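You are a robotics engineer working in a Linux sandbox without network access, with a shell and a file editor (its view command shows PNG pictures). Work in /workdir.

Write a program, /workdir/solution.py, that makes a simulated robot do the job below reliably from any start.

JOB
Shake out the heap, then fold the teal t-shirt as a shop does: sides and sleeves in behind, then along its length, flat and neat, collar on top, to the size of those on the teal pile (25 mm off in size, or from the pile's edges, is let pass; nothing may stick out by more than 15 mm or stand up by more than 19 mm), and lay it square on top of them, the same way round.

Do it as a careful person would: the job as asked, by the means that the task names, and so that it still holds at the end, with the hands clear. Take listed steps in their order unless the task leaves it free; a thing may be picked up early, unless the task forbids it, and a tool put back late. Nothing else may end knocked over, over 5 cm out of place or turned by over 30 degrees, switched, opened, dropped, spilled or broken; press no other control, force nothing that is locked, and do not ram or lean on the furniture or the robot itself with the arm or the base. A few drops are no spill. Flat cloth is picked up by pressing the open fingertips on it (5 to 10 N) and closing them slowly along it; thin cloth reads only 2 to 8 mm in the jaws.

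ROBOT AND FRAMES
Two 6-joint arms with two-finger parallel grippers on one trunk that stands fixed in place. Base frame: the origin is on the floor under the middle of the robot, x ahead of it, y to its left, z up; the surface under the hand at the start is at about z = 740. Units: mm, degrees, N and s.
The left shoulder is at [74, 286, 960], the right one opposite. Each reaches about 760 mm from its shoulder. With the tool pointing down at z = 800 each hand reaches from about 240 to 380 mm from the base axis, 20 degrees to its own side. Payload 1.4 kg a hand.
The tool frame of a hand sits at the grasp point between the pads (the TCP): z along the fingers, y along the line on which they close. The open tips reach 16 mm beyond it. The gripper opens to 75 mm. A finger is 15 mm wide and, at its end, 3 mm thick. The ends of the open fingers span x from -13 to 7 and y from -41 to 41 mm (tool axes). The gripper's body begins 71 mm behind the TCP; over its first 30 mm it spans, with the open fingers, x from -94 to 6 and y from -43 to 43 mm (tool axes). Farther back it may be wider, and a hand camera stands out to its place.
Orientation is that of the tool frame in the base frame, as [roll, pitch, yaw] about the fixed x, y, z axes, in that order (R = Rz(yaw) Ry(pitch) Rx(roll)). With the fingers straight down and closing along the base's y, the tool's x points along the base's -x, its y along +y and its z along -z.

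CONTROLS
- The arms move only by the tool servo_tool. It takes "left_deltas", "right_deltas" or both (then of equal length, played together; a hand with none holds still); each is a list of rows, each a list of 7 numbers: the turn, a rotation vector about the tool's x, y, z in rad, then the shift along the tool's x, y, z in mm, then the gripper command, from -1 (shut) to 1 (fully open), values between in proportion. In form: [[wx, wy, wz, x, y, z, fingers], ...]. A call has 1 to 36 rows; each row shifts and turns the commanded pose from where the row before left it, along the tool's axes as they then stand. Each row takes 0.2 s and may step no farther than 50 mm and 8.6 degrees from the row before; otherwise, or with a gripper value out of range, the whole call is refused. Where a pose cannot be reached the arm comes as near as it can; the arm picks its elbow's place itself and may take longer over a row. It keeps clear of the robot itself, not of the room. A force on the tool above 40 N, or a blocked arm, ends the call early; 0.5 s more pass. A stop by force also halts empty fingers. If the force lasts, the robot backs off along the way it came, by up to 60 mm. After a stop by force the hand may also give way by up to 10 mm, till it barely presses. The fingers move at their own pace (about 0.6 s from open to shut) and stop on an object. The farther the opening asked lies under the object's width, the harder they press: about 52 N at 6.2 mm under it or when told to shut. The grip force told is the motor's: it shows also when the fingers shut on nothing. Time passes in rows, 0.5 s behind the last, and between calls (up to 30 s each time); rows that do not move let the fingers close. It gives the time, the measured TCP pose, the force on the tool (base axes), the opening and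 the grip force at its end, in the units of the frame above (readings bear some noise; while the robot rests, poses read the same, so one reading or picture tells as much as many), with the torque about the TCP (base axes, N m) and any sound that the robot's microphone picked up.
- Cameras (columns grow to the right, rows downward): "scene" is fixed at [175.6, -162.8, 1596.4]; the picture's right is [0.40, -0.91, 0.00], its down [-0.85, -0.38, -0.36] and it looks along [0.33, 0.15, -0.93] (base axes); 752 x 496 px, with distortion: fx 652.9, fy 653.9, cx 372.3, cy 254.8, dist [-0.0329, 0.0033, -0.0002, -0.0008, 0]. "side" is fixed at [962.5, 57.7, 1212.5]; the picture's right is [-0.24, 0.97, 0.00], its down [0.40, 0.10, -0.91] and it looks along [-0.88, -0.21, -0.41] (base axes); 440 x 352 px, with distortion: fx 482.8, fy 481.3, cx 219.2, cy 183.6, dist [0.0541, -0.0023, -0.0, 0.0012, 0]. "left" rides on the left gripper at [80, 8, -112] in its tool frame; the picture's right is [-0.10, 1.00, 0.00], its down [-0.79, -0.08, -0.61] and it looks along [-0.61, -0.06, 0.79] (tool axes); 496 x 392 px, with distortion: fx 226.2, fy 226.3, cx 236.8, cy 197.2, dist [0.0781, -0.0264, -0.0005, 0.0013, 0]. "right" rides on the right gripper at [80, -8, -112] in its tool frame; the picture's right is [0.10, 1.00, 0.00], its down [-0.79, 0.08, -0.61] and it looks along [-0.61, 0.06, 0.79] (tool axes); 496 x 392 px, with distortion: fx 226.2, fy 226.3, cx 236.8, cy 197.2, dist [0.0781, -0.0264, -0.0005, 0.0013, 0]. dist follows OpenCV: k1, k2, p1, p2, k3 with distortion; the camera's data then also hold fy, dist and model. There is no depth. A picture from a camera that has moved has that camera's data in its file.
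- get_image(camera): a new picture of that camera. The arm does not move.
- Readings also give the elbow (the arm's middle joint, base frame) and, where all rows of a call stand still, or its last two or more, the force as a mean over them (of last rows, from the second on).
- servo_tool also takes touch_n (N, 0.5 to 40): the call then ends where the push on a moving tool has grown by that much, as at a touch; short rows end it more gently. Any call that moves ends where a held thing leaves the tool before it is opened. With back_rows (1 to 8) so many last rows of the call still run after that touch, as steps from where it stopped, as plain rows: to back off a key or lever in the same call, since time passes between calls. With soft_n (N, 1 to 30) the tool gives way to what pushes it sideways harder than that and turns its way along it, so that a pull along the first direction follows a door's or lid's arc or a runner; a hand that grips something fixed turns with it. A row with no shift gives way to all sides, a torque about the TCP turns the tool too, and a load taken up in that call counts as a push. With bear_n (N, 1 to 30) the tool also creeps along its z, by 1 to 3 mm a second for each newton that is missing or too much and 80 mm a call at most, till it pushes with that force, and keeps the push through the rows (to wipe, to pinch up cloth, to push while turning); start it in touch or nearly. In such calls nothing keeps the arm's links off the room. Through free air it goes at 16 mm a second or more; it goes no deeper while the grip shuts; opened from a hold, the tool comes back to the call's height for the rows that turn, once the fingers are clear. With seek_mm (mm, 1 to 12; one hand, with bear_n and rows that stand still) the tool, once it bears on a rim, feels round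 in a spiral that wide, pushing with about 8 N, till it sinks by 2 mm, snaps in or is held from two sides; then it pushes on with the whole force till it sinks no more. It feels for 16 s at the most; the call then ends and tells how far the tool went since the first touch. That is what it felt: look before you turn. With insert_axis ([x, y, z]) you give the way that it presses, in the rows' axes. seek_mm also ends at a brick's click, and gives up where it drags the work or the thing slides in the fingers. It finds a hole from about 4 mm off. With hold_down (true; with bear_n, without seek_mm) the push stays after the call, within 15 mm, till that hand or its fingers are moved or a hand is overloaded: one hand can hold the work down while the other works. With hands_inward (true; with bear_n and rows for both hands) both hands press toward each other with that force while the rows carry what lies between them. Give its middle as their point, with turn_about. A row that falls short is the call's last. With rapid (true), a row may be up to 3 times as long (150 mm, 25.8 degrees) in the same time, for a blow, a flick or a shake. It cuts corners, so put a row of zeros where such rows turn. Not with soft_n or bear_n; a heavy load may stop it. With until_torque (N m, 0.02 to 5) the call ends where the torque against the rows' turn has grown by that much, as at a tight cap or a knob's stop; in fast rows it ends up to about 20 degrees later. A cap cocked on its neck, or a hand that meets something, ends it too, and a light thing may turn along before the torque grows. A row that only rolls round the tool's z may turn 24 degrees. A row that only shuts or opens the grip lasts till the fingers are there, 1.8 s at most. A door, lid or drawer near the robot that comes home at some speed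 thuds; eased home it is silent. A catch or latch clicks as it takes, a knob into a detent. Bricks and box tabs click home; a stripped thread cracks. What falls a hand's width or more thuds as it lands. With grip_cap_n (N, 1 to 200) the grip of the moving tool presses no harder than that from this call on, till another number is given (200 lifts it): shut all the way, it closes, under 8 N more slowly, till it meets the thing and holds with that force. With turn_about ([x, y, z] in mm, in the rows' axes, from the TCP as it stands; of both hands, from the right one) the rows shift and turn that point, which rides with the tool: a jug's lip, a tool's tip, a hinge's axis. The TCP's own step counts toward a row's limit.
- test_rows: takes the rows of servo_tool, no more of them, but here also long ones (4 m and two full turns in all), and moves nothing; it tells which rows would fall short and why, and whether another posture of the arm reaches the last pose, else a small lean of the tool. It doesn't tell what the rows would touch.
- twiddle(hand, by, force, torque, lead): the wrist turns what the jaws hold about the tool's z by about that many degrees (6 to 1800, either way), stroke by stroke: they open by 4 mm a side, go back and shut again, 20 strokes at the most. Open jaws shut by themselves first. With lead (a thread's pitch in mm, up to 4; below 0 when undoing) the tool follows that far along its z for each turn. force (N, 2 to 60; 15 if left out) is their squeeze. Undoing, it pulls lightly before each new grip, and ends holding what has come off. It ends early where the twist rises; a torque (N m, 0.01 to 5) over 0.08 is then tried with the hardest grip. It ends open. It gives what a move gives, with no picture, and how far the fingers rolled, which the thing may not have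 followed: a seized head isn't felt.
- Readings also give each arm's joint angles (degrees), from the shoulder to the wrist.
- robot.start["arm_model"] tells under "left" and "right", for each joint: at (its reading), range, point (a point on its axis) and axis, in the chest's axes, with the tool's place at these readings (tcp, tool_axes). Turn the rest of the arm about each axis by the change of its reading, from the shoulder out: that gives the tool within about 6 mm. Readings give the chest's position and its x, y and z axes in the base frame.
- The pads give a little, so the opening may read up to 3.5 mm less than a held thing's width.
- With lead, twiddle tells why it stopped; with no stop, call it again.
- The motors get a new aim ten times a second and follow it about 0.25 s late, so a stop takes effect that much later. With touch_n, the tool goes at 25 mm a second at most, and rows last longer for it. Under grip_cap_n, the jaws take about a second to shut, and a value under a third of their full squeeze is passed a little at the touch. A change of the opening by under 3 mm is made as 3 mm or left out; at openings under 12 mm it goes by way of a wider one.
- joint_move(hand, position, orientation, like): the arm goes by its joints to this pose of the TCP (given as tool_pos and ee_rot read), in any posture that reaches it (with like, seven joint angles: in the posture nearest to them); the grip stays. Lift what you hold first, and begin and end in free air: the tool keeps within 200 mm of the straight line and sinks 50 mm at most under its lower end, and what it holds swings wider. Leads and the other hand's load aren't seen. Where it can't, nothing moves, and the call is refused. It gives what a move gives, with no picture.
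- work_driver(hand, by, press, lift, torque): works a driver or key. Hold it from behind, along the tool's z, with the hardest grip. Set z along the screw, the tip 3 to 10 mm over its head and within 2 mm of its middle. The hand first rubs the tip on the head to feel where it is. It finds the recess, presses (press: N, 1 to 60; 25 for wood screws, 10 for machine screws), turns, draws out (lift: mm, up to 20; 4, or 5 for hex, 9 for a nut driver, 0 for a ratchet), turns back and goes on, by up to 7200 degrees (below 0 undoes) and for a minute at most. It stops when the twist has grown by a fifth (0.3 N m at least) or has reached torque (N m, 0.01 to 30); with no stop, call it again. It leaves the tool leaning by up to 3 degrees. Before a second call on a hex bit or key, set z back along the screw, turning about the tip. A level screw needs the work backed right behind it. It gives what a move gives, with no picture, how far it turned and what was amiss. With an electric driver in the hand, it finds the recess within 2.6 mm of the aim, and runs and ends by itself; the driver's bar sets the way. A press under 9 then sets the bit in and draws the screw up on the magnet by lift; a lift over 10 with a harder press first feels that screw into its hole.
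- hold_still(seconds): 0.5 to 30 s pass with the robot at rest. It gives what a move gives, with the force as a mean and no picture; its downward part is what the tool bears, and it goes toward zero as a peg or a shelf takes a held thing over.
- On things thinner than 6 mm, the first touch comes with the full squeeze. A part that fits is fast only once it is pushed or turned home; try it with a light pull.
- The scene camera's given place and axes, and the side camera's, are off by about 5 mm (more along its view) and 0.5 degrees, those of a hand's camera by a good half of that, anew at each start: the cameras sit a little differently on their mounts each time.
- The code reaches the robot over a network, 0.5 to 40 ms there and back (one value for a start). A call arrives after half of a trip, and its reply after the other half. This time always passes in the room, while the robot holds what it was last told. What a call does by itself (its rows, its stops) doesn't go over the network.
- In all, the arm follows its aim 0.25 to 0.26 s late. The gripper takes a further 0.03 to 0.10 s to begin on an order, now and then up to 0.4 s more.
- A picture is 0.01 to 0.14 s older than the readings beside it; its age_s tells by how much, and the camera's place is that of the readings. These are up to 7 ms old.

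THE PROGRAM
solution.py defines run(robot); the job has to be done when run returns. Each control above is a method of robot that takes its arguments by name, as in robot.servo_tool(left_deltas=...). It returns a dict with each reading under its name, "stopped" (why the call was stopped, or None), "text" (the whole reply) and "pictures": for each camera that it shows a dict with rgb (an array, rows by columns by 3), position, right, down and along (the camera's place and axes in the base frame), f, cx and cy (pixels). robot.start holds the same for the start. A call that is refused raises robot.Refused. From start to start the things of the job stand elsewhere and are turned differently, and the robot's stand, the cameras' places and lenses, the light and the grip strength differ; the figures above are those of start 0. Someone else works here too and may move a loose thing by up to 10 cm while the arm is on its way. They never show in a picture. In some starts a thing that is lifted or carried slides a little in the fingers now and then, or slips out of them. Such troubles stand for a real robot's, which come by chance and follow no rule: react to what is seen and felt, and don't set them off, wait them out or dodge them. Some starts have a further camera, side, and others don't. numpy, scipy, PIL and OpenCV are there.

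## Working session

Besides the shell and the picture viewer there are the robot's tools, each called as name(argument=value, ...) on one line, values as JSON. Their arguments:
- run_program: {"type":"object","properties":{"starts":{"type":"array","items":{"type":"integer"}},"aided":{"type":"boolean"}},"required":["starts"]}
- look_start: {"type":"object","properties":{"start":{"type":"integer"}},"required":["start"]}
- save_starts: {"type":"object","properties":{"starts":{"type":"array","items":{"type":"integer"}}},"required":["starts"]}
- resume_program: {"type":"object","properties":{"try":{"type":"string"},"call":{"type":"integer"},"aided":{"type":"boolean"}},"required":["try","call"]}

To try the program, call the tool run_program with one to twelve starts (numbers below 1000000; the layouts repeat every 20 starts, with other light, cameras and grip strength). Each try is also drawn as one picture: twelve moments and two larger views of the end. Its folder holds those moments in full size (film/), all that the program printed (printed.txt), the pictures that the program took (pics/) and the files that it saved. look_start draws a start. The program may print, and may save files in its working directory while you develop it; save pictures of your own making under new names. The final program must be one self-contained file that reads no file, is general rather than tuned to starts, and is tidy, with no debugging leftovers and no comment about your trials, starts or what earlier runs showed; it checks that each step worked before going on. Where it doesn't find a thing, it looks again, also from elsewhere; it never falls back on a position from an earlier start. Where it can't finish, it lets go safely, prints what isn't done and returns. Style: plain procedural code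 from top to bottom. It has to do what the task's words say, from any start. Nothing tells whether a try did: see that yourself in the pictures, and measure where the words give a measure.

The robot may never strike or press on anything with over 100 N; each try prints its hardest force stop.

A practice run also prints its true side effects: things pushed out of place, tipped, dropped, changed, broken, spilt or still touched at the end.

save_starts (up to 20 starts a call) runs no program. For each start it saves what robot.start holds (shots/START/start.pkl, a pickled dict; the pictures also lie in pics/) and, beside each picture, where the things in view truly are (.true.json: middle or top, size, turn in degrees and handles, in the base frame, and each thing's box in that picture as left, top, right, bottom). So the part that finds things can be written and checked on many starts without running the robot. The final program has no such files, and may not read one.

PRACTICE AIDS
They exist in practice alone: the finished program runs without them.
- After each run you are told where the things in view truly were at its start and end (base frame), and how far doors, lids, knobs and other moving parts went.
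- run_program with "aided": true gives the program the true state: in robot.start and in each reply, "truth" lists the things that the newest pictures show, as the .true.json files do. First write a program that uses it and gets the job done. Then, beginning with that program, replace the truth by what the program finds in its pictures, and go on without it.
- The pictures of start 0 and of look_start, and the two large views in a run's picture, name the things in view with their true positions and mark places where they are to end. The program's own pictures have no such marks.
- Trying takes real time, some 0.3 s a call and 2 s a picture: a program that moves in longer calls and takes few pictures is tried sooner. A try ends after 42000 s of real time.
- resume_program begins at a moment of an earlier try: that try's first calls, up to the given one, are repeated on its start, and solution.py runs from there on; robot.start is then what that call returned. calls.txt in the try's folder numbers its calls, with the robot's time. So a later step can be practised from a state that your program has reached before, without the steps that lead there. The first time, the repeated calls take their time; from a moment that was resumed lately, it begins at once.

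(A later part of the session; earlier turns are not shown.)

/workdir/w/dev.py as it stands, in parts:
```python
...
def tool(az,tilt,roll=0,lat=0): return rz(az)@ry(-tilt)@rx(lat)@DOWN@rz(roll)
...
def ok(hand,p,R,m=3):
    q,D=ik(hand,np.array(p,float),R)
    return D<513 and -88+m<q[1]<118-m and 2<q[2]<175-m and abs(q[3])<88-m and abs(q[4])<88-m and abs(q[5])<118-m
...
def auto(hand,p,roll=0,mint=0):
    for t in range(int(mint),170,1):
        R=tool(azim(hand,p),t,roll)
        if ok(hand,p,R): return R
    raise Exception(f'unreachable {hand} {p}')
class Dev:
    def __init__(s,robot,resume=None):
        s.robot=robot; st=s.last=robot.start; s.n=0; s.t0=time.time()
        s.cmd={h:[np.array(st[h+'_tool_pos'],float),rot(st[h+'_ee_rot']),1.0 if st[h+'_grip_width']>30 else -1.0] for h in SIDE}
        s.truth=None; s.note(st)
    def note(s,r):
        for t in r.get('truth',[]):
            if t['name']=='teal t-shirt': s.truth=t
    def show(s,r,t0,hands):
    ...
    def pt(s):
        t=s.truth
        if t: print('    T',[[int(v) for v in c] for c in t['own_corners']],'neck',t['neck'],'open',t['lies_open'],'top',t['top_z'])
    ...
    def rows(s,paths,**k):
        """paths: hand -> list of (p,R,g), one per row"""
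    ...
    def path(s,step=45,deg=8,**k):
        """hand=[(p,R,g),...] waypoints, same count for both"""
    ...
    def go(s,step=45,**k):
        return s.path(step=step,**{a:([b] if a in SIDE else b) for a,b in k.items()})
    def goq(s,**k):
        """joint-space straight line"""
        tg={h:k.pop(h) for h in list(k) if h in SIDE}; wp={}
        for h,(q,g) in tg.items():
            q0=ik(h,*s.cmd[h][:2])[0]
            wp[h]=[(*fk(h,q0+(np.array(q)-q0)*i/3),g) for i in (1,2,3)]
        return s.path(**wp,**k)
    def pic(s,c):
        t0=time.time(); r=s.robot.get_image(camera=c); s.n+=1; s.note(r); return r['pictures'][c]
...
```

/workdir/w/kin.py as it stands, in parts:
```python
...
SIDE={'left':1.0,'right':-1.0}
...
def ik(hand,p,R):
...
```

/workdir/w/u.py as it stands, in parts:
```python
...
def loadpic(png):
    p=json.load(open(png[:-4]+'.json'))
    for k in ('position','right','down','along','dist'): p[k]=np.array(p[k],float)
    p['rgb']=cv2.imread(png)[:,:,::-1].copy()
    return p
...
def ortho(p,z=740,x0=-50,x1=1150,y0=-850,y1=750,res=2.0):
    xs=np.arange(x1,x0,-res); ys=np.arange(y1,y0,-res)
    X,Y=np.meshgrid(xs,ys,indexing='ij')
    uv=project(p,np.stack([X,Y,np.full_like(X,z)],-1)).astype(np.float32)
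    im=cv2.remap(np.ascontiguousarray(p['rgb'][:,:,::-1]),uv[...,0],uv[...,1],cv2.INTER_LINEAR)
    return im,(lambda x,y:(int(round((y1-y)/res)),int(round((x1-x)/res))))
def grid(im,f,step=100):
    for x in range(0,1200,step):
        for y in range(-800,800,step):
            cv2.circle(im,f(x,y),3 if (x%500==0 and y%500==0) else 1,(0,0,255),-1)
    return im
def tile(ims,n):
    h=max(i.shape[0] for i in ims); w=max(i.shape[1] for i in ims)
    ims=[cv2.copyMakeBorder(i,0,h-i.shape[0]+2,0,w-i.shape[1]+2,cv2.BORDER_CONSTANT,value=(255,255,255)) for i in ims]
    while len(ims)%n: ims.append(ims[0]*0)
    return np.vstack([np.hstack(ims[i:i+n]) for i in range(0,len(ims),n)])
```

```bash
cd /workdir; sed -i 's/^class Dev:/def quiet():\n    sys.stdout=open("log.txt","w")\nclass Dev:/' w/dev.py; grep -v "^#.*real" runs/005_start3/printed.txt | grep "err" | sed -n '3,12p;58,72p' | cut -c1-110; python3 - <<'E'
import sys,glob; sys.path.insert(0,'w')
from u import *
fs=sorted(glob.glob('runs/005_start3/pics/*.png'))
print([f.split('/')[-1] for f in fs])
fs=[f for f in fs if ('left' in f or 'right' in f) and '000_' not in f]
ims=[]
for f in fs[:9]:
    p=loadpic(f); im,g=ortho(p,res=4); grid(im,g)
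    a=cv2.resize(p['rgb'][:,:,::-1],(380,300))
    cv2.putText(a,f.split('/')[-1]+str(p['position']),(5,15),0,0.5,(0,255,255),1)
    ims+= [a,im]
p=loadpic(glob.glob('runs/005_start3/pics/00[3-9]_scene.png')[0]); im,g=ortho(p,res=4); grid(im,g); ims.append(im)
cv2.imwrite('w/t.png',tile(ims,4))
E
```

```text
    l [338.2, 299.7, 1178.4] err [ 1.4 -0.3 -3.5] [-0.1  0.5  0. ] F [-0.2, -0.5, 1.9] w 75.0
    r [336.9, -300.5, 1180.2] err [ 0.1 -0.5 -1.7] [-0.1  0.4  0. ] F [1.1, -0.9, 2.6] w 75.0
    l [338.3, 299.6, 1178.4] err [ 1.5 -0.4 -3.5] [-0.1  0.5  0. ] F [0.2, 0.0, -0.6] w 75.0
    r [336.9, -300.8, 1180.3] err [ 0.1 -0.8 -1.6] [-0.1  0.3 -0.1] F [0.8, -0.5, 0.8] w 75.0
    l [268.7, 93.2, 1129.5] err [0.  1.9 0.6] [-0.6 -0.2 -0. ] F [1.0, -0.2, 0.6] w 75.0
    r [336.9, -301.0, 1180.3] err [ 0.1 -1.  -1.6] [-0.1  0.3 -0.1] F [1.4, -0.7, 1.3] w 75.0
    l [268.9, 93.4, 1129.4] err [0.2 2.1 0.5] [-0.6 -0.2  0.1] F [-1.1, 0.4, -0.7] w 75.0
    r [336.9, -300.9, 1180.3] err [ 0.1 -0.9 -1.6] [-0.1  0.3 -0.1] F [0.4, 0.1, 1.3] w 75.0
    l [279.9, 81.0, 1228.6] err [-0.1  1.  -0.1] [-0.1  0.2 -0.1] F [-0.2, 1.1, -1.6] w 75.0
    r [336.9, -300.8, 1180.3] err [ 0.1 -0.8 -1.6] [-0.1  0.3 -0.1] F [0.6, -0.7, 0.6] w 75.0
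    r [288.2, -429.8, 1043.9] err [0.4 1.7 4.1] [-0.3 -0.6  0. ] F [-1.0, 0.0, 0.2] w 75.0
    l [399.4, 202.9, 905.0] err [-0.6  2.9  5. ] [ 0.1 -0.   0.4] F [-2.3, 1.6, -1.0] w 75.0
    l [398.7, 203.5, 935.4] err [-1.3  3.5 -4.6] [0.3 0.8 0.3] F [-0.7, -0.1, -1.9] w 75.0
    l [403.9, 202.5, 907.8] err [3.9 2.5 7.8] [-0.1 -0.9  0.3] F [1.7, -0.1, 0.8] w 75.0
    l [400.4, 202.7, 938.4] err [ 0.4  2.7 -1.6] [0.4 0.6 0.2] F [-2.2, 0.2, -1.5] w 75.0
    l [402.6, 201.7, 905.5] err [2.6 1.7 5.5] [-0.  -0.8  0.2] F [-0.1, -0.2, 1.6] w 75.0
    l [399.8, 202.3, 935.4] err [-0.2  2.3 -4.6] [0.4 0.6 0.1] F [-0.5, 0.1, -1.8] w 75.0
    l [402.8, 200.8, 904.9] err [2.8 0.8 4.9] [-0.1 -0.9  0.1] F [1.6, -0.4, 1.0] w 75.0
    l [397.9, 202.1, 933.6] err [-2.1  2.1 -6.4] [ 0.3  0.8 -0. ] F [-0.3, -0.4, -1.9] w 75.0
    l [401.9, 199.4, 905.0] err [ 1.9 -0.6  5. ] [-0.1 -0.8 -0.1] F [1.0, -0.1, 0.2] w 75.0
    l [402.8, 197.6, 794.5] err [ 2.8 -2.4  4.5] [-0.2 -0.9 -0.1] F [1.7, 0.1, 0.7] w 75.0
    l [403.1, 197.9, 756.8] err [ 3.1 -2.1 26.8] [-0.  -0.7 -0. ] F [1.2, 0.1, -0.1] w 75.0
    l [403.1, 197.8, 756.8] err [ 0.  -0.1  0. ] [0. 0. 0.] F [0.2, -0.3, 0.7] w 75.0
    r [288.3, -429.5, 1044.0] err [0.5 2.  4.2] [-0.3 -0.6  0. ] F [-0.5, -0.1, 0.1] w 75.0
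    l [403.5, 197.8, 755.9] err [ 0.4 -0.1 -0.9] [-0.  -0.1 -0. ] F [-1.1, 0.7, 3.0] w 75.0
['000_left.png', '000_right.png', '000_scene.png', '000_side.png', '006_scene.png', '007_left.png', '008_right.png', '011_left.png', '015_left.png', '018_left.png', '022_left.png', '026_left.png', '029_left.png', '033_left.png', '036_right.png', '040_right.png', '044_right.png', '047_right.png', '051_right.png', '054_right.png', '058_right.png', '061_right.png', '077_scene.png', '078_left.png']
```

View /workdir/w/t.png

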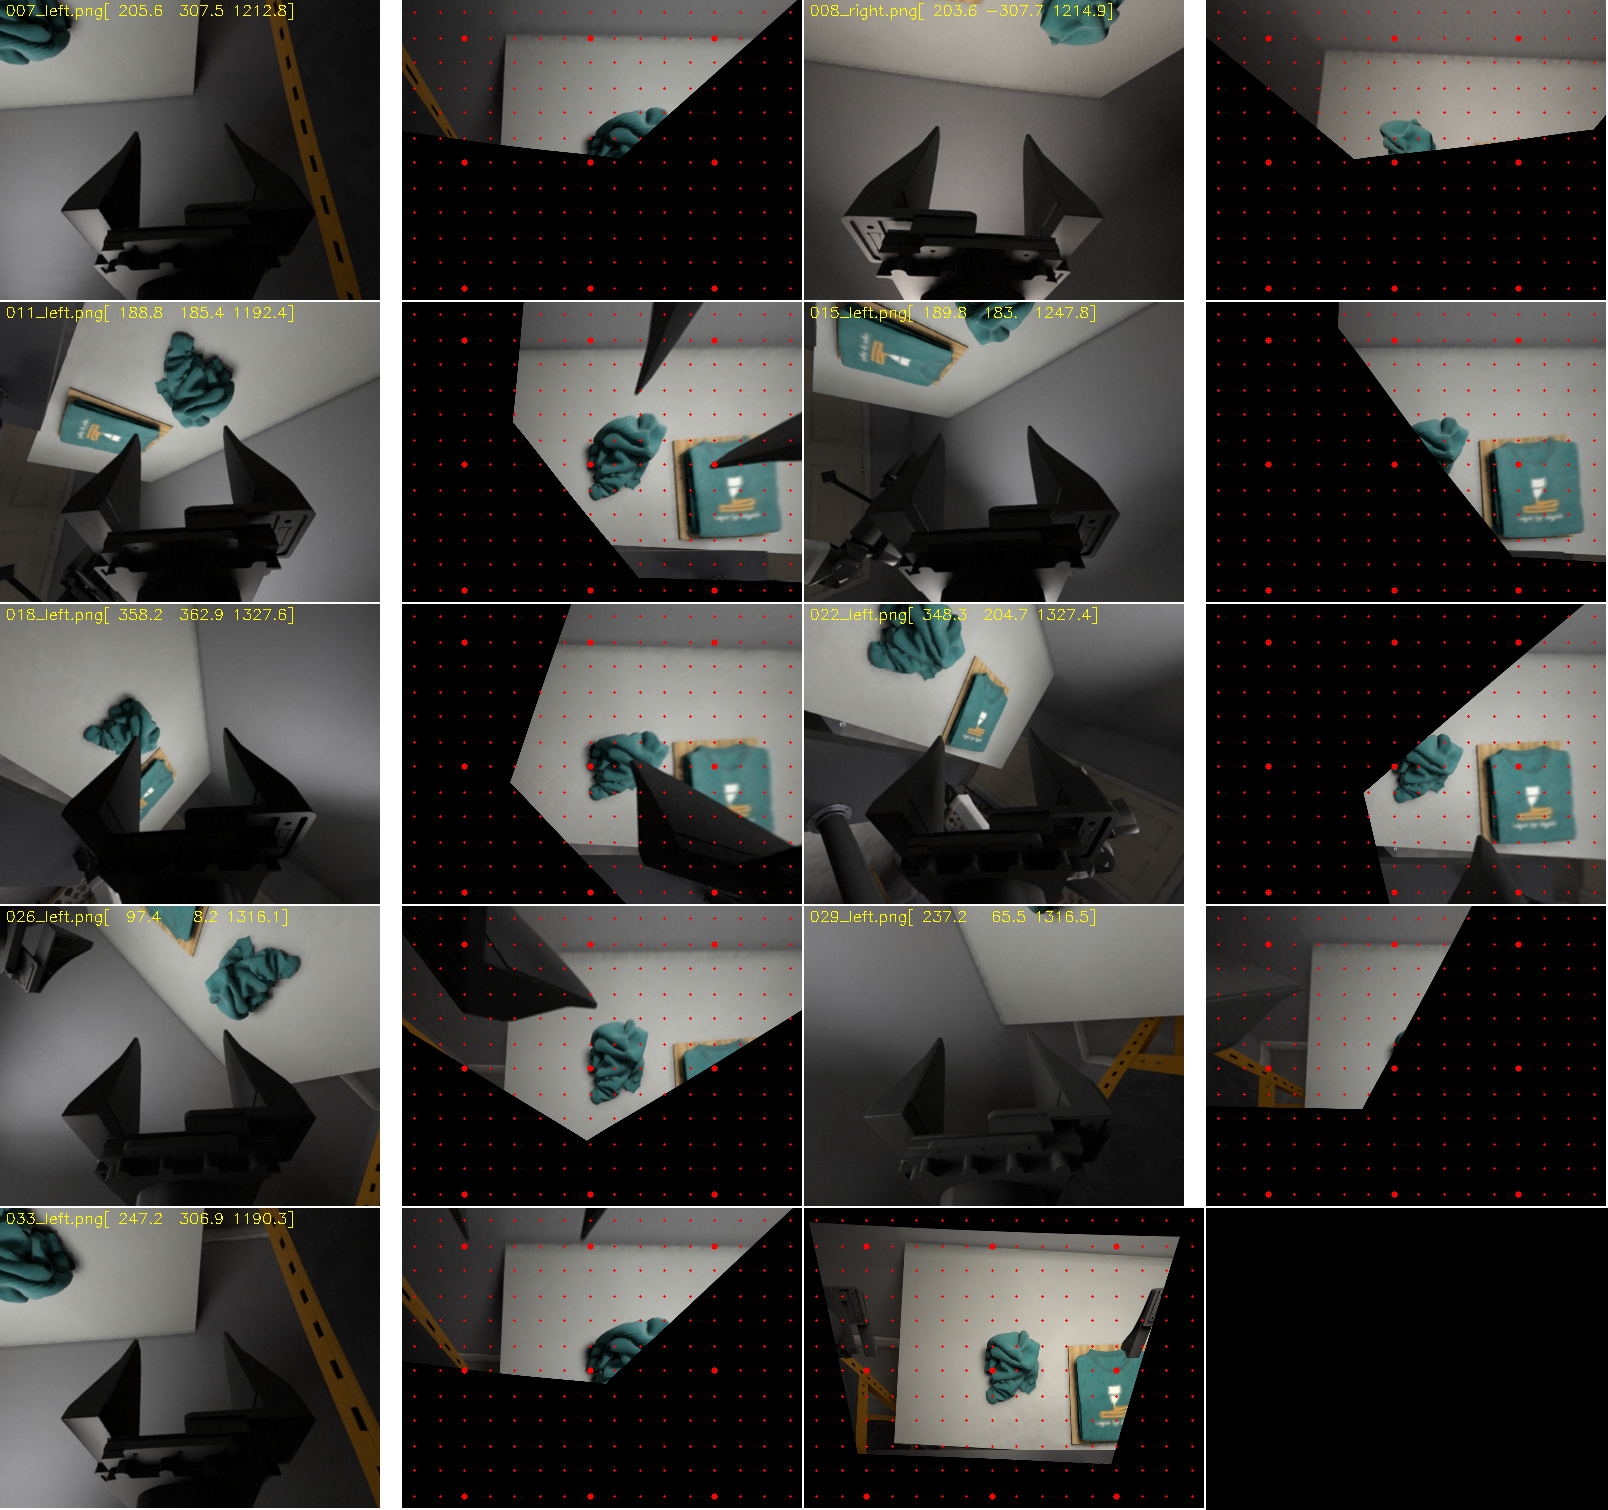

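```bash
cd /workdir; cat >> w/dev.py <<'E'
def startno(): return int(os.getcwd().split('start')[-1].split('_')[0])
def grasp_R(hand,p,cdir,maxtilt=50,wdev=1.0):
    best=None
    for flip in (0,180):
        for dev in range(-90,91,5):
            az=cdir-90+flip+dev
            for t in range(0,maxtilt+1,2):
                R=tool(az,t)
                if ok(hand,np.array(p)+[0,0,-5],R,5) and ok(hand,np.array(p)+[0,0,60],R,3):
                    q=ik(hand,np.array(p,float),R)[0]
                    c=abs(dev)*wdev+0.6*t+0.1*abs(q[5])
                    if best is None or c<best[0]: best=(c,R,az,t,dev)
                    break
    if best is None: raise Exception(f'no grasp {hand} {p}')
    print('   grasp',hand,np.round(p),'az %.0f tilt %d dev %d'%best[2:])
    return best[1]
def tip_off(R):
    c=[R@np.array([x,0,16.]) for x in (-13,7)]
    return np.array([*(R@np.array([0,0,14.]))[:2],min(c[0][2],c[1][2])])
def goj(d,**k):
    tg={h:(ik(h,np.array(k[h][0],float),k[h][1])[0],k[h][2]) for h in k if h in SIDE}
    return d.goq(**tg)
def pinch(d,pts,width=1.0,force=7,slow=1,z=740):
    P={}
    for h,(p,cdir) in pts.items():
        R=grasp_R(h,[p[0],p[1],z+16],cdir)
        P[h]=(np.array([p[0],p[1],z])-tip_off(R),R)
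    goj(d,**{h:(p+[0,0,110],R,width) for h,(p,R) in P.items()})
    d.path(**{h:[(p+[0,0,30],R,width),(p+[0,0,2],R,width)] for h,(p,R) in P.items()})
    d.rows({h:[(p+[0,0,2],R,width)]*2+[(p+[0,0,2],R,width+(-1-width)*(i+1)/slow) for i in range(slow)] for h,(p,R) in P.items()},bear_n=force)
    for h in P: print('   gf',d.last[h+'_grip_force'])
def carry(d,step=45,**k):
    """hand=[p,...] waypoints; orientation picked for reach"""
    tg={h:k.pop(h) for h in list(k) if h in SIDE}; wp={h:[] for h in tg}
    cur={h:d.cmd[h][0] for h in tg}
    for j in range(len(next(iter(tg.values())))):
        n=int(max(1,max(np.ceil(np.linalg.norm(np.array(tg[h][j])-cur[h])/130) for h in tg)))
        for h in tg:
            for i in range(1,n+1):
                p=cur[h]+(np.array(tg[h][j])-cur[h])*i/n
                wp[h].append((p,auto(h,p,mint=k.get('mint',0)),None))
            cur[h]=np.array(tg[h][j],float)
    k.pop('mint',0)
    return d.path(step=step,**wp,**k)
def shake(d,hands,v,n=3):
    v=np.array(v,float)
    d.rows({h:[(d.cmd[h][0]+v*a,d.cmd[h][1],None) for a in [1,1,0,0]*n] for h in hands},rapid=True)
PARK={'left':[-5,-25,75,80,0,0],'right':[-35,-25,75,80,0,0]}
E
cat > solution.py <<'E'
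import sys; sys.path.insert(0,'/workdir/w')
from dev import *
def corner(d,i,inset=20,toward=None):
    t=d.truth; c=np.array(t['own_corners'][i][:2]); m=np.array(t['centre'][:2]) if toward is None else np.array(toward[:2])
    u=(m-c)/np.linalg.norm(m-c)
    return c+u*inset, np.degrees(np.arctan2(u[1],u[0]))
def run(robot):
    quiet(); s=startno(); v=s//20
    d=Dev(robot)
    for h in SIDE:
        p=d.cmd[h][0].copy(); p[2]=max(p[2],990)
        d.go(**{h:(p,None,1)})
    print(robot.test_rows(left_deltas=[[0,0,0,0,0,0,1]]))
    d.goq(left=(PARK['left'],1),right=(PARK['right'],1)); d.pic('scene'); d.pt()
    p,a=corner(d,2,25)
    pinch(d,{'right':(p,a+(90 if v%2==0 else 0))},slow=[1,1,5,5][v%4]); d.pt(); d.pic('right')
    carry(d,right=[[p[0],p[1],900],[400,80,1250],[350,50,1500]]); d.pt()
    shake(d,['right'],[0,0,-100],2); d.pt(); d.pic('scene'); d.pic('left');
    carry(d,right=[[380,-200,1350],[400,-480,1000]]); d.pt(); d.pic('scene'); d.pic('left')
    oc=np.array(d.truth['own_corners']); i=int(np.argmax(oc[:,1])); print('far corner',i)
    p,a=corner(d,i,25)
    pinch(d,{'left':(p,a+(90 if v%2==0 else 0))},slow=[1,1,5,5][v%4]); d.pt(); d.pic('left')
    carry(d,left=[[p[0],p[1],900],[500,280,1380]],right=[[400,-480,1050],[500,-450,1380]]); d.pt()
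    for k in range(4):
        carry(d,right=[[500,-450-35*(k+1),1380]]); d.pt()
        if abs(d.last['right_tool_pos'][1]-d.cmd['right'][0][1])>15: break
    shake(d,SIDE,[-100,0,0],2); d.pt(); d.pic('scene'); d.pic('side')
    y=d.cmd['right'][0][1]+20
    carry(d,left=[[600,280,1250],[300,280,850]],right=[[600,y,1250],[300,y,850]]); d.pt(); d.pic('scene')
    d.go(left=(None,None,1),right=(None,None,1))
    d.goq(left=(PARK['left'],1),right=(PARK['right'],1)); d.pic('scene'); d.pt()
E
```

```text
(no output)
```

run_program(starts=[3,23,43,63,11,31,13,73], aided=true)

```text
start 3: the program crashed; ended at 29 s after 16 calls; force stops 0; side effects: shop shirt is still touched; picture: runs/006_start3/film.png
truly, at the start (base frame, mm): teal t-shirt middle [503.0, -74.0, 784.0], its own corners (two of the hem, then the upper outer ends) [[500.0, 20.0, 744.0], [521.0, -86.0, 742.0], [382.0, 13.0, 752.0], [566.0, -8.0, 741.0]], the middle of its top edge [465.0, -182.0, 745.0], 12% lying open; folded teal t-shirt middle [392.0, -472.0, 777.0], turned -86.0 degrees; folded teal t-shirt middle [398.0, -477.0, 758.0], turned -89.0 degrees; shirt board middle [400.0, -475.0, 744.0], turned -88.0 degrees; smoked cupboard door middle [-67.0, 484.0, 1228.0], turned to 0.0 degrees (shut 0.0, open 110.0)
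truly, at the end (base frame, mm): teal t-shirt middle [425.0, -452.0, 854.0], its own corners (two of the hem, then the upper outer ends) [[508.0, -382.0, 797.0], [435.0, -469.0, 874.0], [379.0, -456.0, 961.0], [400.0, -329.0, 780.0]], the middle of its top edge [376.0, -300.0, 809.0], 14% lying open; folded teal t-shirt middle [392.0, -472.0, 777.0], turned -86.0 degrees; folded teal t-shirt middle [398.0, -477.0, 758.0], turned -89.0 degrees; shirt board middle [400.0, -475.0, 744.0], turned -88.0 degrees; smoked cupboard door middle [-67.0, 484.0, 1228.0], turned to 0.0 degrees (shut 0.0, open 110.0)
truly, parts that move: smoked cupboard door turns from 0 (shut) to 110 (open) degrees: 0 at the start, 0 to 0 on the way, 0 at the end
Traceback (most recent call last):
  File "solution.py", line 22, in run
    pinch(d,{'left':(p,a+(90 if v%2==0 else 0))},slow=[1,1,5,5][v%4]); d.pt(); d.pic('left')
    ~~~~~^^^^^^^^^^^^^^^^^^^^^^^^^^^^^^^^^^^^^^^^^^^^^^^^^^^^^^^^^^^^
  File "/workdir/w/dev.py", line 120, in pinch
    R=grasp_R(h,[p[0],p[1],z+16],cdir)
  File "/workdir/w/dev.py", line 108, in grasp_R
    if best is None: raise Exception(f'no grasp {hand} {p}')
                     ^^^^^^^^^^^^^^^^^^^^^^^^^^^^^^^^^^^^^^^
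Exception: no grasp left [np.float64(404.97948692990127), np.float64(-353.49907569511436), 756]

start 23: the program ran to its end; ended at 48 s after 30 calls; force stops 0; side effects: none; picture: runs/006_start23/film.png
truly, at the start (base frame, mm): teal t-shirt middle [503.0, -74.0, 784.0], its own corners (two of the hem, then the upper outer ends) [[500.0, 20.0, 744.0], [521.0, -86.0, 742.0], [382.0, 13.0, 752.0], [566.0, -8.0, 741.0]], the middle of its top edge [466.0, -182.0, 745.0], 12% lying open
truly, at the end (base frame, mm): teal t-shirt middle [366.0, -60.0, 753.0], its own corners (two of the hem, then the upper outer ends) [[529.0, 121.0, 742.0], [528.0, -328.0, 756.0], [264.0, -328.0, 765.0], [288.0, 267.0, 747.0]], the middle of its top edge [343.0, -48.0, 748.0], 51% lying open; smoked cupboard door middle [-67.0, 484.0, 1228.0], turned to 0.0 degrees (shut 0.0, open 110.0)
truly, parts that move: smoked cupboard door turns from 0 (shut) to 110 (open) degrees: 0 at the start, 0 to 0 on the way, 0 at the end

start 43: the program crashed; ended at 26 s after 16 calls; force stops 0; side effects: shop shirt is still touched; picture: runs/006_start43/film.png
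truly, at the start (base frame, mm): teal t-shirt middle [503.0, -74.0, 784.0], its own corners (two of the hem, then the upper outer ends) [[500.0, 20.0, 744.0], [521.0, -86.0, 742.0], [382.0, 13.0, 752.0], [566.0, -8.0, 741.0]], the middle of its top edge [465.0, -182.0, 745.0], 12% lying open; folded teal t-shirt middle [392.0, -472.0, 777.0], turned -86.0 degrees; folded teal t-shirt middle [398.0, -477.0, 758.0], turned -89.0 degrees; shirt board middle [400.0, -475.0, 744.0], turned -88.0 degrees
truly, at the end (base frame, mm): teal t-shirt middle [450.0, -501.0, 891.0], its own corners (two of the hem, then the upper outer ends) [[414.0, -414.0, 817.0], [456.0, -511.0, 868.0], [374.0, -456.0, 967.0], [482.0, -394.0, 788.0]], the middle of its top edge [354.0, -451.0, 793.0], 11% lying open; folded teal t-shirt middle [392.0, -472.0, 777.0], turned -86.0 degrees; folded teal t-shirt middle [398.0, -477.0, 758.0], turned -89.0 degrees; shirt board middle [400.0, -475.0, 744.0], turned -88.0 degrees; smoked cupboard door middle [-67.0, 484.0, 1228.0], turned to 0.0 degrees (shut 0.0, open 110.0)
truly, parts that move: smoked cupboard door turns from 0 (shut) to 110 (open) degrees: 0 at the start, 0 to 0 on the way, 0 at the end
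Traceback (most recent call last):
  File "solution.py", line 22, in run
    pinch(d,{'left':(p,a+(90 if v%2==0 else 0))},slow=[1,1,5,5][v%4]); d.pt(); d.pic('left')
    ~~~~~^^^^^^^^^^^^^^^^^^^^^^^^^^^^^^^^^^^^^^^^^^^^^^^^^^^^^^^^^^^^
  File "/workdir/w/dev.py", line 120, in pinch
    R=grasp_R(h,[p[0],p[1],z+16],cdir)
  File "/workdir/w/dev.py", line 108, in grasp_R
    if best is None: raise Exception(f'no grasp {hand} {p}')
                     ^^^^^^^^^^^^^^^^^^^^^^^^^^^^^^^^^^^^^^^
Exception: no grasp left [np.float64(474.83684207937483), np.float64(-417.9518092970904), 756]

start 63: the program ran to its end; ended at 53 s after 30 calls; force stops 0; side effects: none; picture: runs/006_start63/film.png
truly, at the start (base frame, mm): teal t-shirt middle [503.0, -74.0, 784.0], its own corners (two of the hem, then the upper outer ends) [[500.0, 20.0, 744.0], [521.0, -86.0, 742.0], [382.0, 13.0, 752.0], [566.0, -8.0, 741.0]], the middle of its top edge [465.0, -182.0, 745.0], 12% lying open; folded teal t-shirt middle [392.0, -472.0, 777.0], turned -86.0 degrees; folded teal t-shirt middle [398.0, -477.0, 758.0], turned -89.0 degrees; shirt board middle [400.0, -475.0, 744.0], turned -88.0 degrees; smoked cupboard door middle [-67.0, 484.0, 1228.0], turned to 0.0 degrees (shut 0.0, open 110.0)
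truly, at the end (base frame, mm): teal t-shirt middle [345.0, -91.0, 755.0], its own corners (two of the hem, then the upper outer ends) [[300.0, 314.0, 742.0], [386.0, -20.0, 741.0], [297.0, -378.0, 808.0], [604.0, 33.0, 741.0]], the middle of its top edge [441.0, -305.0, 744.0], 44% lying open; smoked cupboard door middle [-67.0, 484.0, 1228.0], turned to 0.0 degrees (shut 0.0, open 110.0); folded teal t-shirt middle [392.0, -472.0, 777.0], turned -87.0 degrees
truly, parts that move: smoked cupboard door turns from 0 (shut) to 110 (open) degrees: 0 at the start, 0 to 0 on the way, 0 at the end

start 11: the program crashed; ended at 26 s after 16 calls; force stops 0; side effects: shop shirt is still touched; picture: runs/006_start11/film.png
truly, at the start (base frame, mm): teal t-shirt middle [533.0, -44.0, 784.0], its own corners (two of the hem, then the upper outer ends) [[525.0, 49.0, 744.0], [552.0, -55.0, 742.0], [408.0, 36.0, 752.0], [593.0, 24.0, 741.0]], the middle of its top edge [501.0, -154.0, 745.0], 12% lying open; folded teal t-shirt middle [446.0, -513.0, 777.0], turned -91.0 degrees; folded teal t-shirt middle [452.0, -519.0, 758.0], turned -93.0 degrees; shirt board middle [454.0, -517.0, 744.0], turned -92.0 degrees; smoked cupboard door middle [-65.0, 483.0, 1228.0], turned to 0.0 degrees (shut 0.0, open 110.0)
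truly, at the end (base frame, mm): teal t-shirt middle [430.0, -449.0, 849.0], its own corners (two of the hem, then the upper outer ends) [[501.0, -379.0, 789.0], [433.0, -452.0, 870.0], [382.0, -454.0, 975.0], [425.0, -303.0, 741.0]], the middle of its top edge [442.0, -325.0, 803.0], 15% lying open; folded teal t-shirt middle [446.0, -513.0, 777.0], turned -91.0 degrees; folded teal t-shirt middle [452.0, -519.0, 758.0], turned -93.0 degrees; shirt board middle [454.0, -517.0, 744.0], turned -92.0 degrees; smoked cupboard door middle [-65.0, 483.0, 1228.0], turned to 0.0 degrees (shut 0.0, open 110.0)
truly, parts that move: smoked cupboard door turns from 0 (shut) to 110 (open) degrees: 0 at the start, 0 to 0 on the way, 0 at the end
Traceback (most recent call last):
  File "solution.py", line 22, in run
    pinch(d,{'left':(p,a+(90 if v%2==0 else 0))},slow=[1,1,5,5][v%4]); d.pt(); d.pic('left')
    ~~~~~^^^^^^^^^^^^^^^^^^^^^^^^^^^^^^^^^^^^^^^^^^^^^^^^^^^^^^^^^^^^
  File "/workdir/w/dev.py", line 120, in pinch
    R=grasp_R(h,[p[0],p[1],z+16],cdir)
  File "/workdir/w/dev.py", line 108, in grasp_R
    if best is None: raise Exception(f'no grasp {hand} {p}')
                     ^^^^^^^^^^^^^^^^^^^^^^^^^^^^^^^^^^^^^^^
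Exception: no grasp left [np.float64(425.85566275801114), np.float64(-327.9853525339258), 756]

start 31: the program ran to its end; ended at 51 s after 30 calls; force stops 0; side effects: none; picture: runs/006_start31/film.png
truly, at the start (base frame, mm): teal t-shirt middle [533.0, -44.0, 784.0], its own corners (two of the hem, then the upper outer ends) [[525.0, 49.0, 744.0], [552.0, -55.0, 742.0], [408.0, 36.0, 752.0], [593.0, 24.0, 741.0]], the middle of its top edge [501.0, -154.0, 745.0], 12% lying open; folded teal t-shirt middle [446.0, -513.0, 777.0], turned -91.0 degrees; folded teal t-shirt middle [452.0, -519.0, 758.0], turned -93.0 degrees; shirt board middle [454.0, -517.0, 744.0], turned -92.0 degrees
truly, at the end (base frame, mm): teal t-shirt middle [379.0, -120.0, 751.0], its own corners (two of the hem, then the upper outer ends) [[284.0, 274.0, 742.0], [436.0, -51.0, 743.0], [182.0, -353.0, 708.0], [630.0, 22.0, 741.0]], the middle of its top edge [493.0, -325.0, 742.0], 52% lying open

start 13: the program ran to its end; ended at 52 s after 30 calls; force stops 0; side effects: none; picture: runs/006_start13/film.png
truly, at the start (base frame, mm): teal t-shirt middle [526.0, 46.0, 784.0], its own corners (two of the hem, then the upper outer ends) [[502.0, 137.0, 744.0], [546.0, 39.0, 742.0], [388.0, 103.0, 752.0], [573.0, 125.0, 741.0]], the middle of its top edge [514.0, -67.0, 745.0], 12% lying open; folded teal t-shirt middle [569.0, -344.0, 777.0], turned -72.0 degrees; folded teal t-shirt middle [576.0, -347.0, 758.0], turned -75.0 degrees; shirt board middle [578.0, -345.0, 744.0], turned -73.0 degrees
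truly, at the end (base frame, mm): teal t-shirt middle [337.0, -94.0, 752.0], its own corners (two of the hem, then the upper outer ends) [[312.0, 275.0, 746.0], [512.0, -65.0, 742.0], [286.0, -482.0, 742.0], [452.0, 135.0, 741.0]], the middle of its top edge [408.0, -227.0, 743.0], 37% lying open

start 73: the program ran to its end; ended at 52 s after 30 calls; force stops 0; side effects: none; picture: runs/006_start73/film.png
truly, at the start (base frame, mm): teal t-shirt middle [526.0, 46.0, 784.0], its own corners (two of the hem, then the upper outer ends) [[502.0, 137.0, 744.0], [546.0, 39.0, 742.0], [388.0, 103.0, 752.0], [573.0, 125.0, 741.0]], the middle of its top edge [514.0, -67.0, 745.0], 12% lying open; folded teal t-shirt middle [569.0, -344.0, 777.0], turned -72.0 degrees; folded teal t-shirt middle [576.0, -347.0, 758.0], turned -75.0 degrees; shirt board middle [578.0, -345.0, 744.0], turned -73.0 degrees
truly, at the end (base frame, mm): teal t-shirt middle [372.0, -114.0, 751.0], its own corners (two of the hem, then the upper outer ends) [[321.0, 275.0, 742.0], [426.0, -30.0, 742.0], [264.0, -394.0, 674.0], [619.0, 55.0, 741.0]], the middle of its top edge [511.0, -280.0, 793.0], 50% lying open
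```

```bash
cd /workdir; cut -c1-150 runs/006_start23/log.txt; for s in 3 43 11; do echo; grep -E "T \[|w [0-9]\.|^#(9|10|11|12) " runs/006_start$s/log.txt | cut -c1-140 | tail -9; done; python3 - <<'E'
import sys,glob; sys.path.insert(0,'w')
from u import *
ims=[]
for s in (23,63,31,13,73):
    fs=sorted(glob.glob(f'runs/006_start{s}/pics/*scene.png'))
    for f in (fs[3],fs[-2],fs[-1]):
        ims.append(cv2.resize(cv2.imread(f),(564,372),interpolation=cv2.INTER_AREA))
cv2.imwrite('w/t.png',tile(ims,3))
E
```

```text
#1 real 0.6 sim 0.8 
    l [268.2, 289.5, 994.7] err [0.1 0.1 0. ] [0. 0. 0.] F [-0.3, 0.5, -0.3] w 74.9
#2 real 0.5 sim 1.5 
    r [272.0, 4.1, 995.9] err [ 0.  -0.1  0. ] [-0.  -0.  -0.1] F [0.2, -0.1, -0.6] w 74.9
{'stopped': None, 'text': 'every row is in reach', 'every row is in reach': '', 'truth': [{'name': 'teal t-shirt', 'centre': [503.0, -74.0, 784.0], 'c
#3 real 2.4 sim 4.8 
    l [274.8, 281.6, 1213.1] err [ 2.6  0.2 -1.2] [ 0.   0.4 -0. ] F [-0.4, -1.6, -2.0] w 74.9
    r [234.2, -422.0, 1213.8] err [-0.3  0.2 -0.5] [ 0.   0.4 -0.4] F [0.9, 1.0, 1.2] w 74.9
    T [[500, 20, 744], [521, -86, 742], [382, 13, 752], [566, -8, 741]] neck [466.0, -182.0, 745.0] open 0.12 top 884.0
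   grasp right [402.  -2. 756.] az 54 tilt 0 dev 0
#5 real 2.5 sim 8.7 
    r [404.5, -1.8, 868.9] err [ 2.2 -0.2  2.9] [-0.3 -0.4 -0.4] F [-1.7, -0.9, 0.2] w 74.9
#6 real 14.8 sim 9.8 
    r [406.3, 0.0, 766.6] err [4.  1.6 8.6] [ 0.4 -1.  -0.4] F [0.8, 0.5, 3.6] w 74.9
#7 real 91.4 sim 12.7 
    r [406.4, -0.7, 758.1] err [4.1 0.9 0.1] [ 0.3 -1.2  0. ] F [-0.6, -0.7, 7.2] w 3.5
   gf 57.4
    T [[500, 20, 744], [521, -86, 742], [390, -6, 744], [566, -8, 741]] neck [465.0, -182.0, 745.0] open 0.11 top 873.0
#9 real 140.0 sim 17.5 
    r [358.3, 51.7, 1462.0] err [  8.3   1.7 -38. ] [-2.1  2.6 -0.6] F [-1.7, -2.5, -4.7] w 3.5
    T [[439, 34, 742], [307, 92, 943], [352, 73, 1454], [264, 68, 769]] neck [430.0, 110.0, 1085.0] open 0.08 top 1473.0
#10 real 34.4 sim 19.8 
    r [349.7, 48.9, 1474.3] err [ -0.3  -1.1 -25.7] [-0.9  1.1 -0.3] F [-1.4, -1.4, -3.1] w 3.5
    T [[367, -14, 742], [338, 109, 953], [342, 71, 1467], [302, 113, 782]] neck [429.0, 27.0, 1101.0] open 0.07 top 1486.0
#13 real 77.1 sim 24.6 
    r [401.0, -477.6, 979.2] err [  1.    2.4 -20.8] [ 0.2 -0.3  0.6] F [-3.3, 3.0, -1.8] w 3.2
    T [[360, -57, 741], [423, -151, 769], [391, -467, 966], [356, 36, 741]] neck [421.0, -302.0, 749.0] open 0.23 top 991.0
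far corner 3
   grasp left [356.  11. 756.] az 1 tilt 0 dev 0
#16 real 45.7 sim 27.6 
    l [351.9, 14.3, 869.4] err [-4.6  3.3  3.4] [ 0.4 -0.1 -0.3] F [-1.7, 1.5, 0.1] w 74.9
#17 real 19.0 sim 28.8 
    l [358.2, 7.1, 766.0] err [ 1.7 -3.9  8. ] [-0.5 -1.  -0.2] F [-0.3, 0.3, 2.5] w 74.9
#18 real 52.3 sim 31.3 
    l [359.3, -0.1, 761.7] err [  2.8 -11.1   3.7] [-2.3 -1.1  0.1] F [-1.3, 1.5, 7.1] w 3.5
   gf 57.8
    T [[357, -48, 741], [423, -140, 766], [391, -467, 968], [360, 4, 741]] neck [421.0, -292.0, 749.0] open 0.22 top 992.0
#20 real 87.0 sim 36.9 
    l [502.0, 252.0, 1348.0] err [  2. -28. -32.] [-1.   2.9 -5.8] F [-1.9, -5.1, -4.6] w 3.2
    r [504.1, -431.2, 1346.0] err [  4.1  18.8 -34. ] [2.  2.1 4. ] F [-1.8, 4.5, -4.1] w 3.5
    T [[505, 109, 846], [498, -334, 874], [513, -426, 1342], [518, 247, 1343]] neck [558.0, -61.0, 1237.0] open 0.16 top 1376.0
#21 real 7.5 sim 37.6 
    r [501.5, -449.8, 1354.4] err [  1.5  35.2 -25.6] [2.  0.9 7. ] F [-2.9, 7.0, -4.0] w 3.5
    T [[504, 101, 855], [488, -345, 883], [511, -444, 1352], [517, 242, 1343]] neck [565.0, -73.0, 1257.0] open 0.16 top 1376.0
#22 real 24.5 sim 39.9 
    l [507.2, 242.5, 1351.0] err [  7.2 -37.5 -29. ] [-1.9  3.1 -7.7] F [1.6, -6.5, 1.2] w 3.2
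    r [507.8, -454.9, 1343.9] err [  7.8  30.1 -36.1] [3.1 2.1 7.6] F [0.1, 5.1, -2.4] w 3.5
    T [[546, 98, 855], [487, -346, 877], [518, -449, 1340], [524, 236, 1345]] neck [536.0, -75.0, 1246.0] open 0.14 top 1378.0
#25 real 44.6 sim 44.1 
    l [298.5, 262.4, 833.5] err [ -1.5 -17.6 -16.5] [-4.8 -0.1  0.3] F [1.6, -4.1, -0.4] w 3.2
    r [292.4, -442.9, 826.3] err [ -7.6  22.1 -23.7] [ 5.7  1.8 -0.4] F [3.1, 4.1, 0.7] w 3.2
    T [[527, 119, 742], [533, -330, 757], [285, -427, 816], [298, 261, 816]] neck [338.0, -59.0, 746.0] open 0.49 top 851.0
#27 real 11.9 sim 45.3 
    l [297.0, 276.6, 832.7] err [ -3.   -3.4 -17.3] [-0.8 -0.   0.1] F [1.4, -0.4, -0.1] w 74.2
    r [295.4, -462.5, 825.1] err [ -4.6   2.5 -24.9] [ 1.   0.8 -0.3] F [0.5, 0.6, -0.6] w 74.9
#28 real 7.8 sim 47.6 
    l [270.8, 276.9, 1197.3] err [ -1.4  -4.5 -17. ] [-0.1 -0.1 -0.4] F [-0.1, 1.6, -3.0] w 74.2
    r [236.2, -425.2, 1190.9] err [  1.7  -3.  -23.4] [-0.3 -0.1 -0.7] F [0.4, 1.0, -2.5] w 74.9
    T [[529, 121, 742], [528, -328, 756], [264, -328, 765], [288, 267, 747]] neck [343.0, -48.0, 748.0] open 0.51 top 797.0

    T [[500, 20, 743], [522, -86, 742], [397, 29, 757], [566, -8, 741]] neck [465.0, -182.0, 745.0] open 0.11 top 870.0
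#9 real 150.5 sim 21.9 
    r [360.0, 55.5, 1460.4] err [ 10.    5.5 -39.6] [-2.1  2.8 -0.7] F [-1.9, -1.5, -5.5] w 3.4
    T [[429, 152, 1322], [386, 95, 1429], [342, 79, 1446], [449, -23, 950]] neck [361.0, 139.0, 1160.0] open 0.09 top 1527.0
#10 real 48.4 sim 24.2 
    r [354.4, 50.4, 1470.1] err [  4.4   0.4 -29.9] [-1.4  1.9 -0.6] F [-1.5, -1.0, -4.6] w 3.4
    T [[410, 128, 1320], [377, 89, 1437], [335, 75, 1456], [441, -2, 955]] neck [362.0, 114.0, 1164.0] open 0.07 top 1538.0
    r [397.7, -475.3, 978.3] err [ -2.3   4.7 -21.7] [0.2 0.4 0.9] F [-3.5, 1.9, -1.5] w 3.2
    T [[508, -382, 798], [435, -467, 873], [379, -456, 961], [400, -329, 780]] neck [376.0, -300.0, 809.0] open 0.14 top 1018.0

    T [[500, 20, 743], [522, -86, 742], [385, 22, 759], [566, -8, 741]] neck [465.0, -182.0, 745.0] open 0.11 top 871.0
#9 real 166.9 sim 19.2 
    r [355.9, 53.2, 1466.8] err [  5.9   3.2 -33.2] [-1.8  2.7 -0.5] F [0.3, -1.8, -3.6] w 3.2
    T [[336, 143, 1369], [384, 77, 1456], [340, 69, 1449], [444, 82, 1187]] neck [354.0, 81.0, 1167.0] open 0.1 top 1557.0
#10 real 56.9 sim 21.5 
    r [350.2, 45.6, 1474.6] err [  0.2  -4.4 -25.4] [-0.2  1.2 -0.5] F [-0.7, 0.3, -1.0] w 3.2
    T [[324, 121, 1372], [379, 76, 1466], [334, 61, 1458], [429, -14, 1168]] neck [372.0, 70.0, 1172.0] open 0.09 top 1563.0
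    r [395.6, -472.9, 978.8] err [ -4.4   7.1 -21.2] [0.8 0.3 0.8] F [0.6, -0.8, 0.6] w 3.2
    T [[414, -414, 817], [457, -512, 868], [374, -456, 967], [482, -394, 788]] neck [354.0, -451.0, 793.0] open 0.11 top 1065.0

    T [[525, 50, 743], [553, -55, 742], [425, 42, 760], [593, 25, 741]] neck [500.0, -154.0, 745.0] open 0.11 top 868.0
#9 real 167.9 sim 18.5 
    r [358.2, 50.6, 1466.9] err [  8.2   0.6 -33.1] [-2.1  2.7 -0.5] F [-1.2, -1.5, -5.8] w 5.3
    T [[397, 176, 1305], [379, 114, 1429], [354, 73, 1437], [435, 113, 947]] neck [355.0, 175.0, 1266.0] open 0.08 top 1515.0
#10 real 55.6 sim 20.8 
    r [351.1, 47.6, 1474.0] err [  1.1  -2.4 -26. ] [-0.6  1.3 -0.3] F [0.7, 0.1, 0.0] w 5.3
    T [[384, 149, 1310], [375, 111, 1438], [347, 71, 1446], [440, 92, 946]] neck [328.0, 150.0, 1272.0] open 0.08 top 1521.0
    r [399.2, -479.3, 980.6] err [ -0.8   0.7 -19.4] [ 0.4 -0.2  0.7] F [-4.6, 2.0, -1.7] w 5.0
    T [[501, -379, 789], [432, -452, 870], [382, -454, 975], [425, -303, 741]] neck [443.0, -325.0, 803.0] open 0.15 top 1008.0
```

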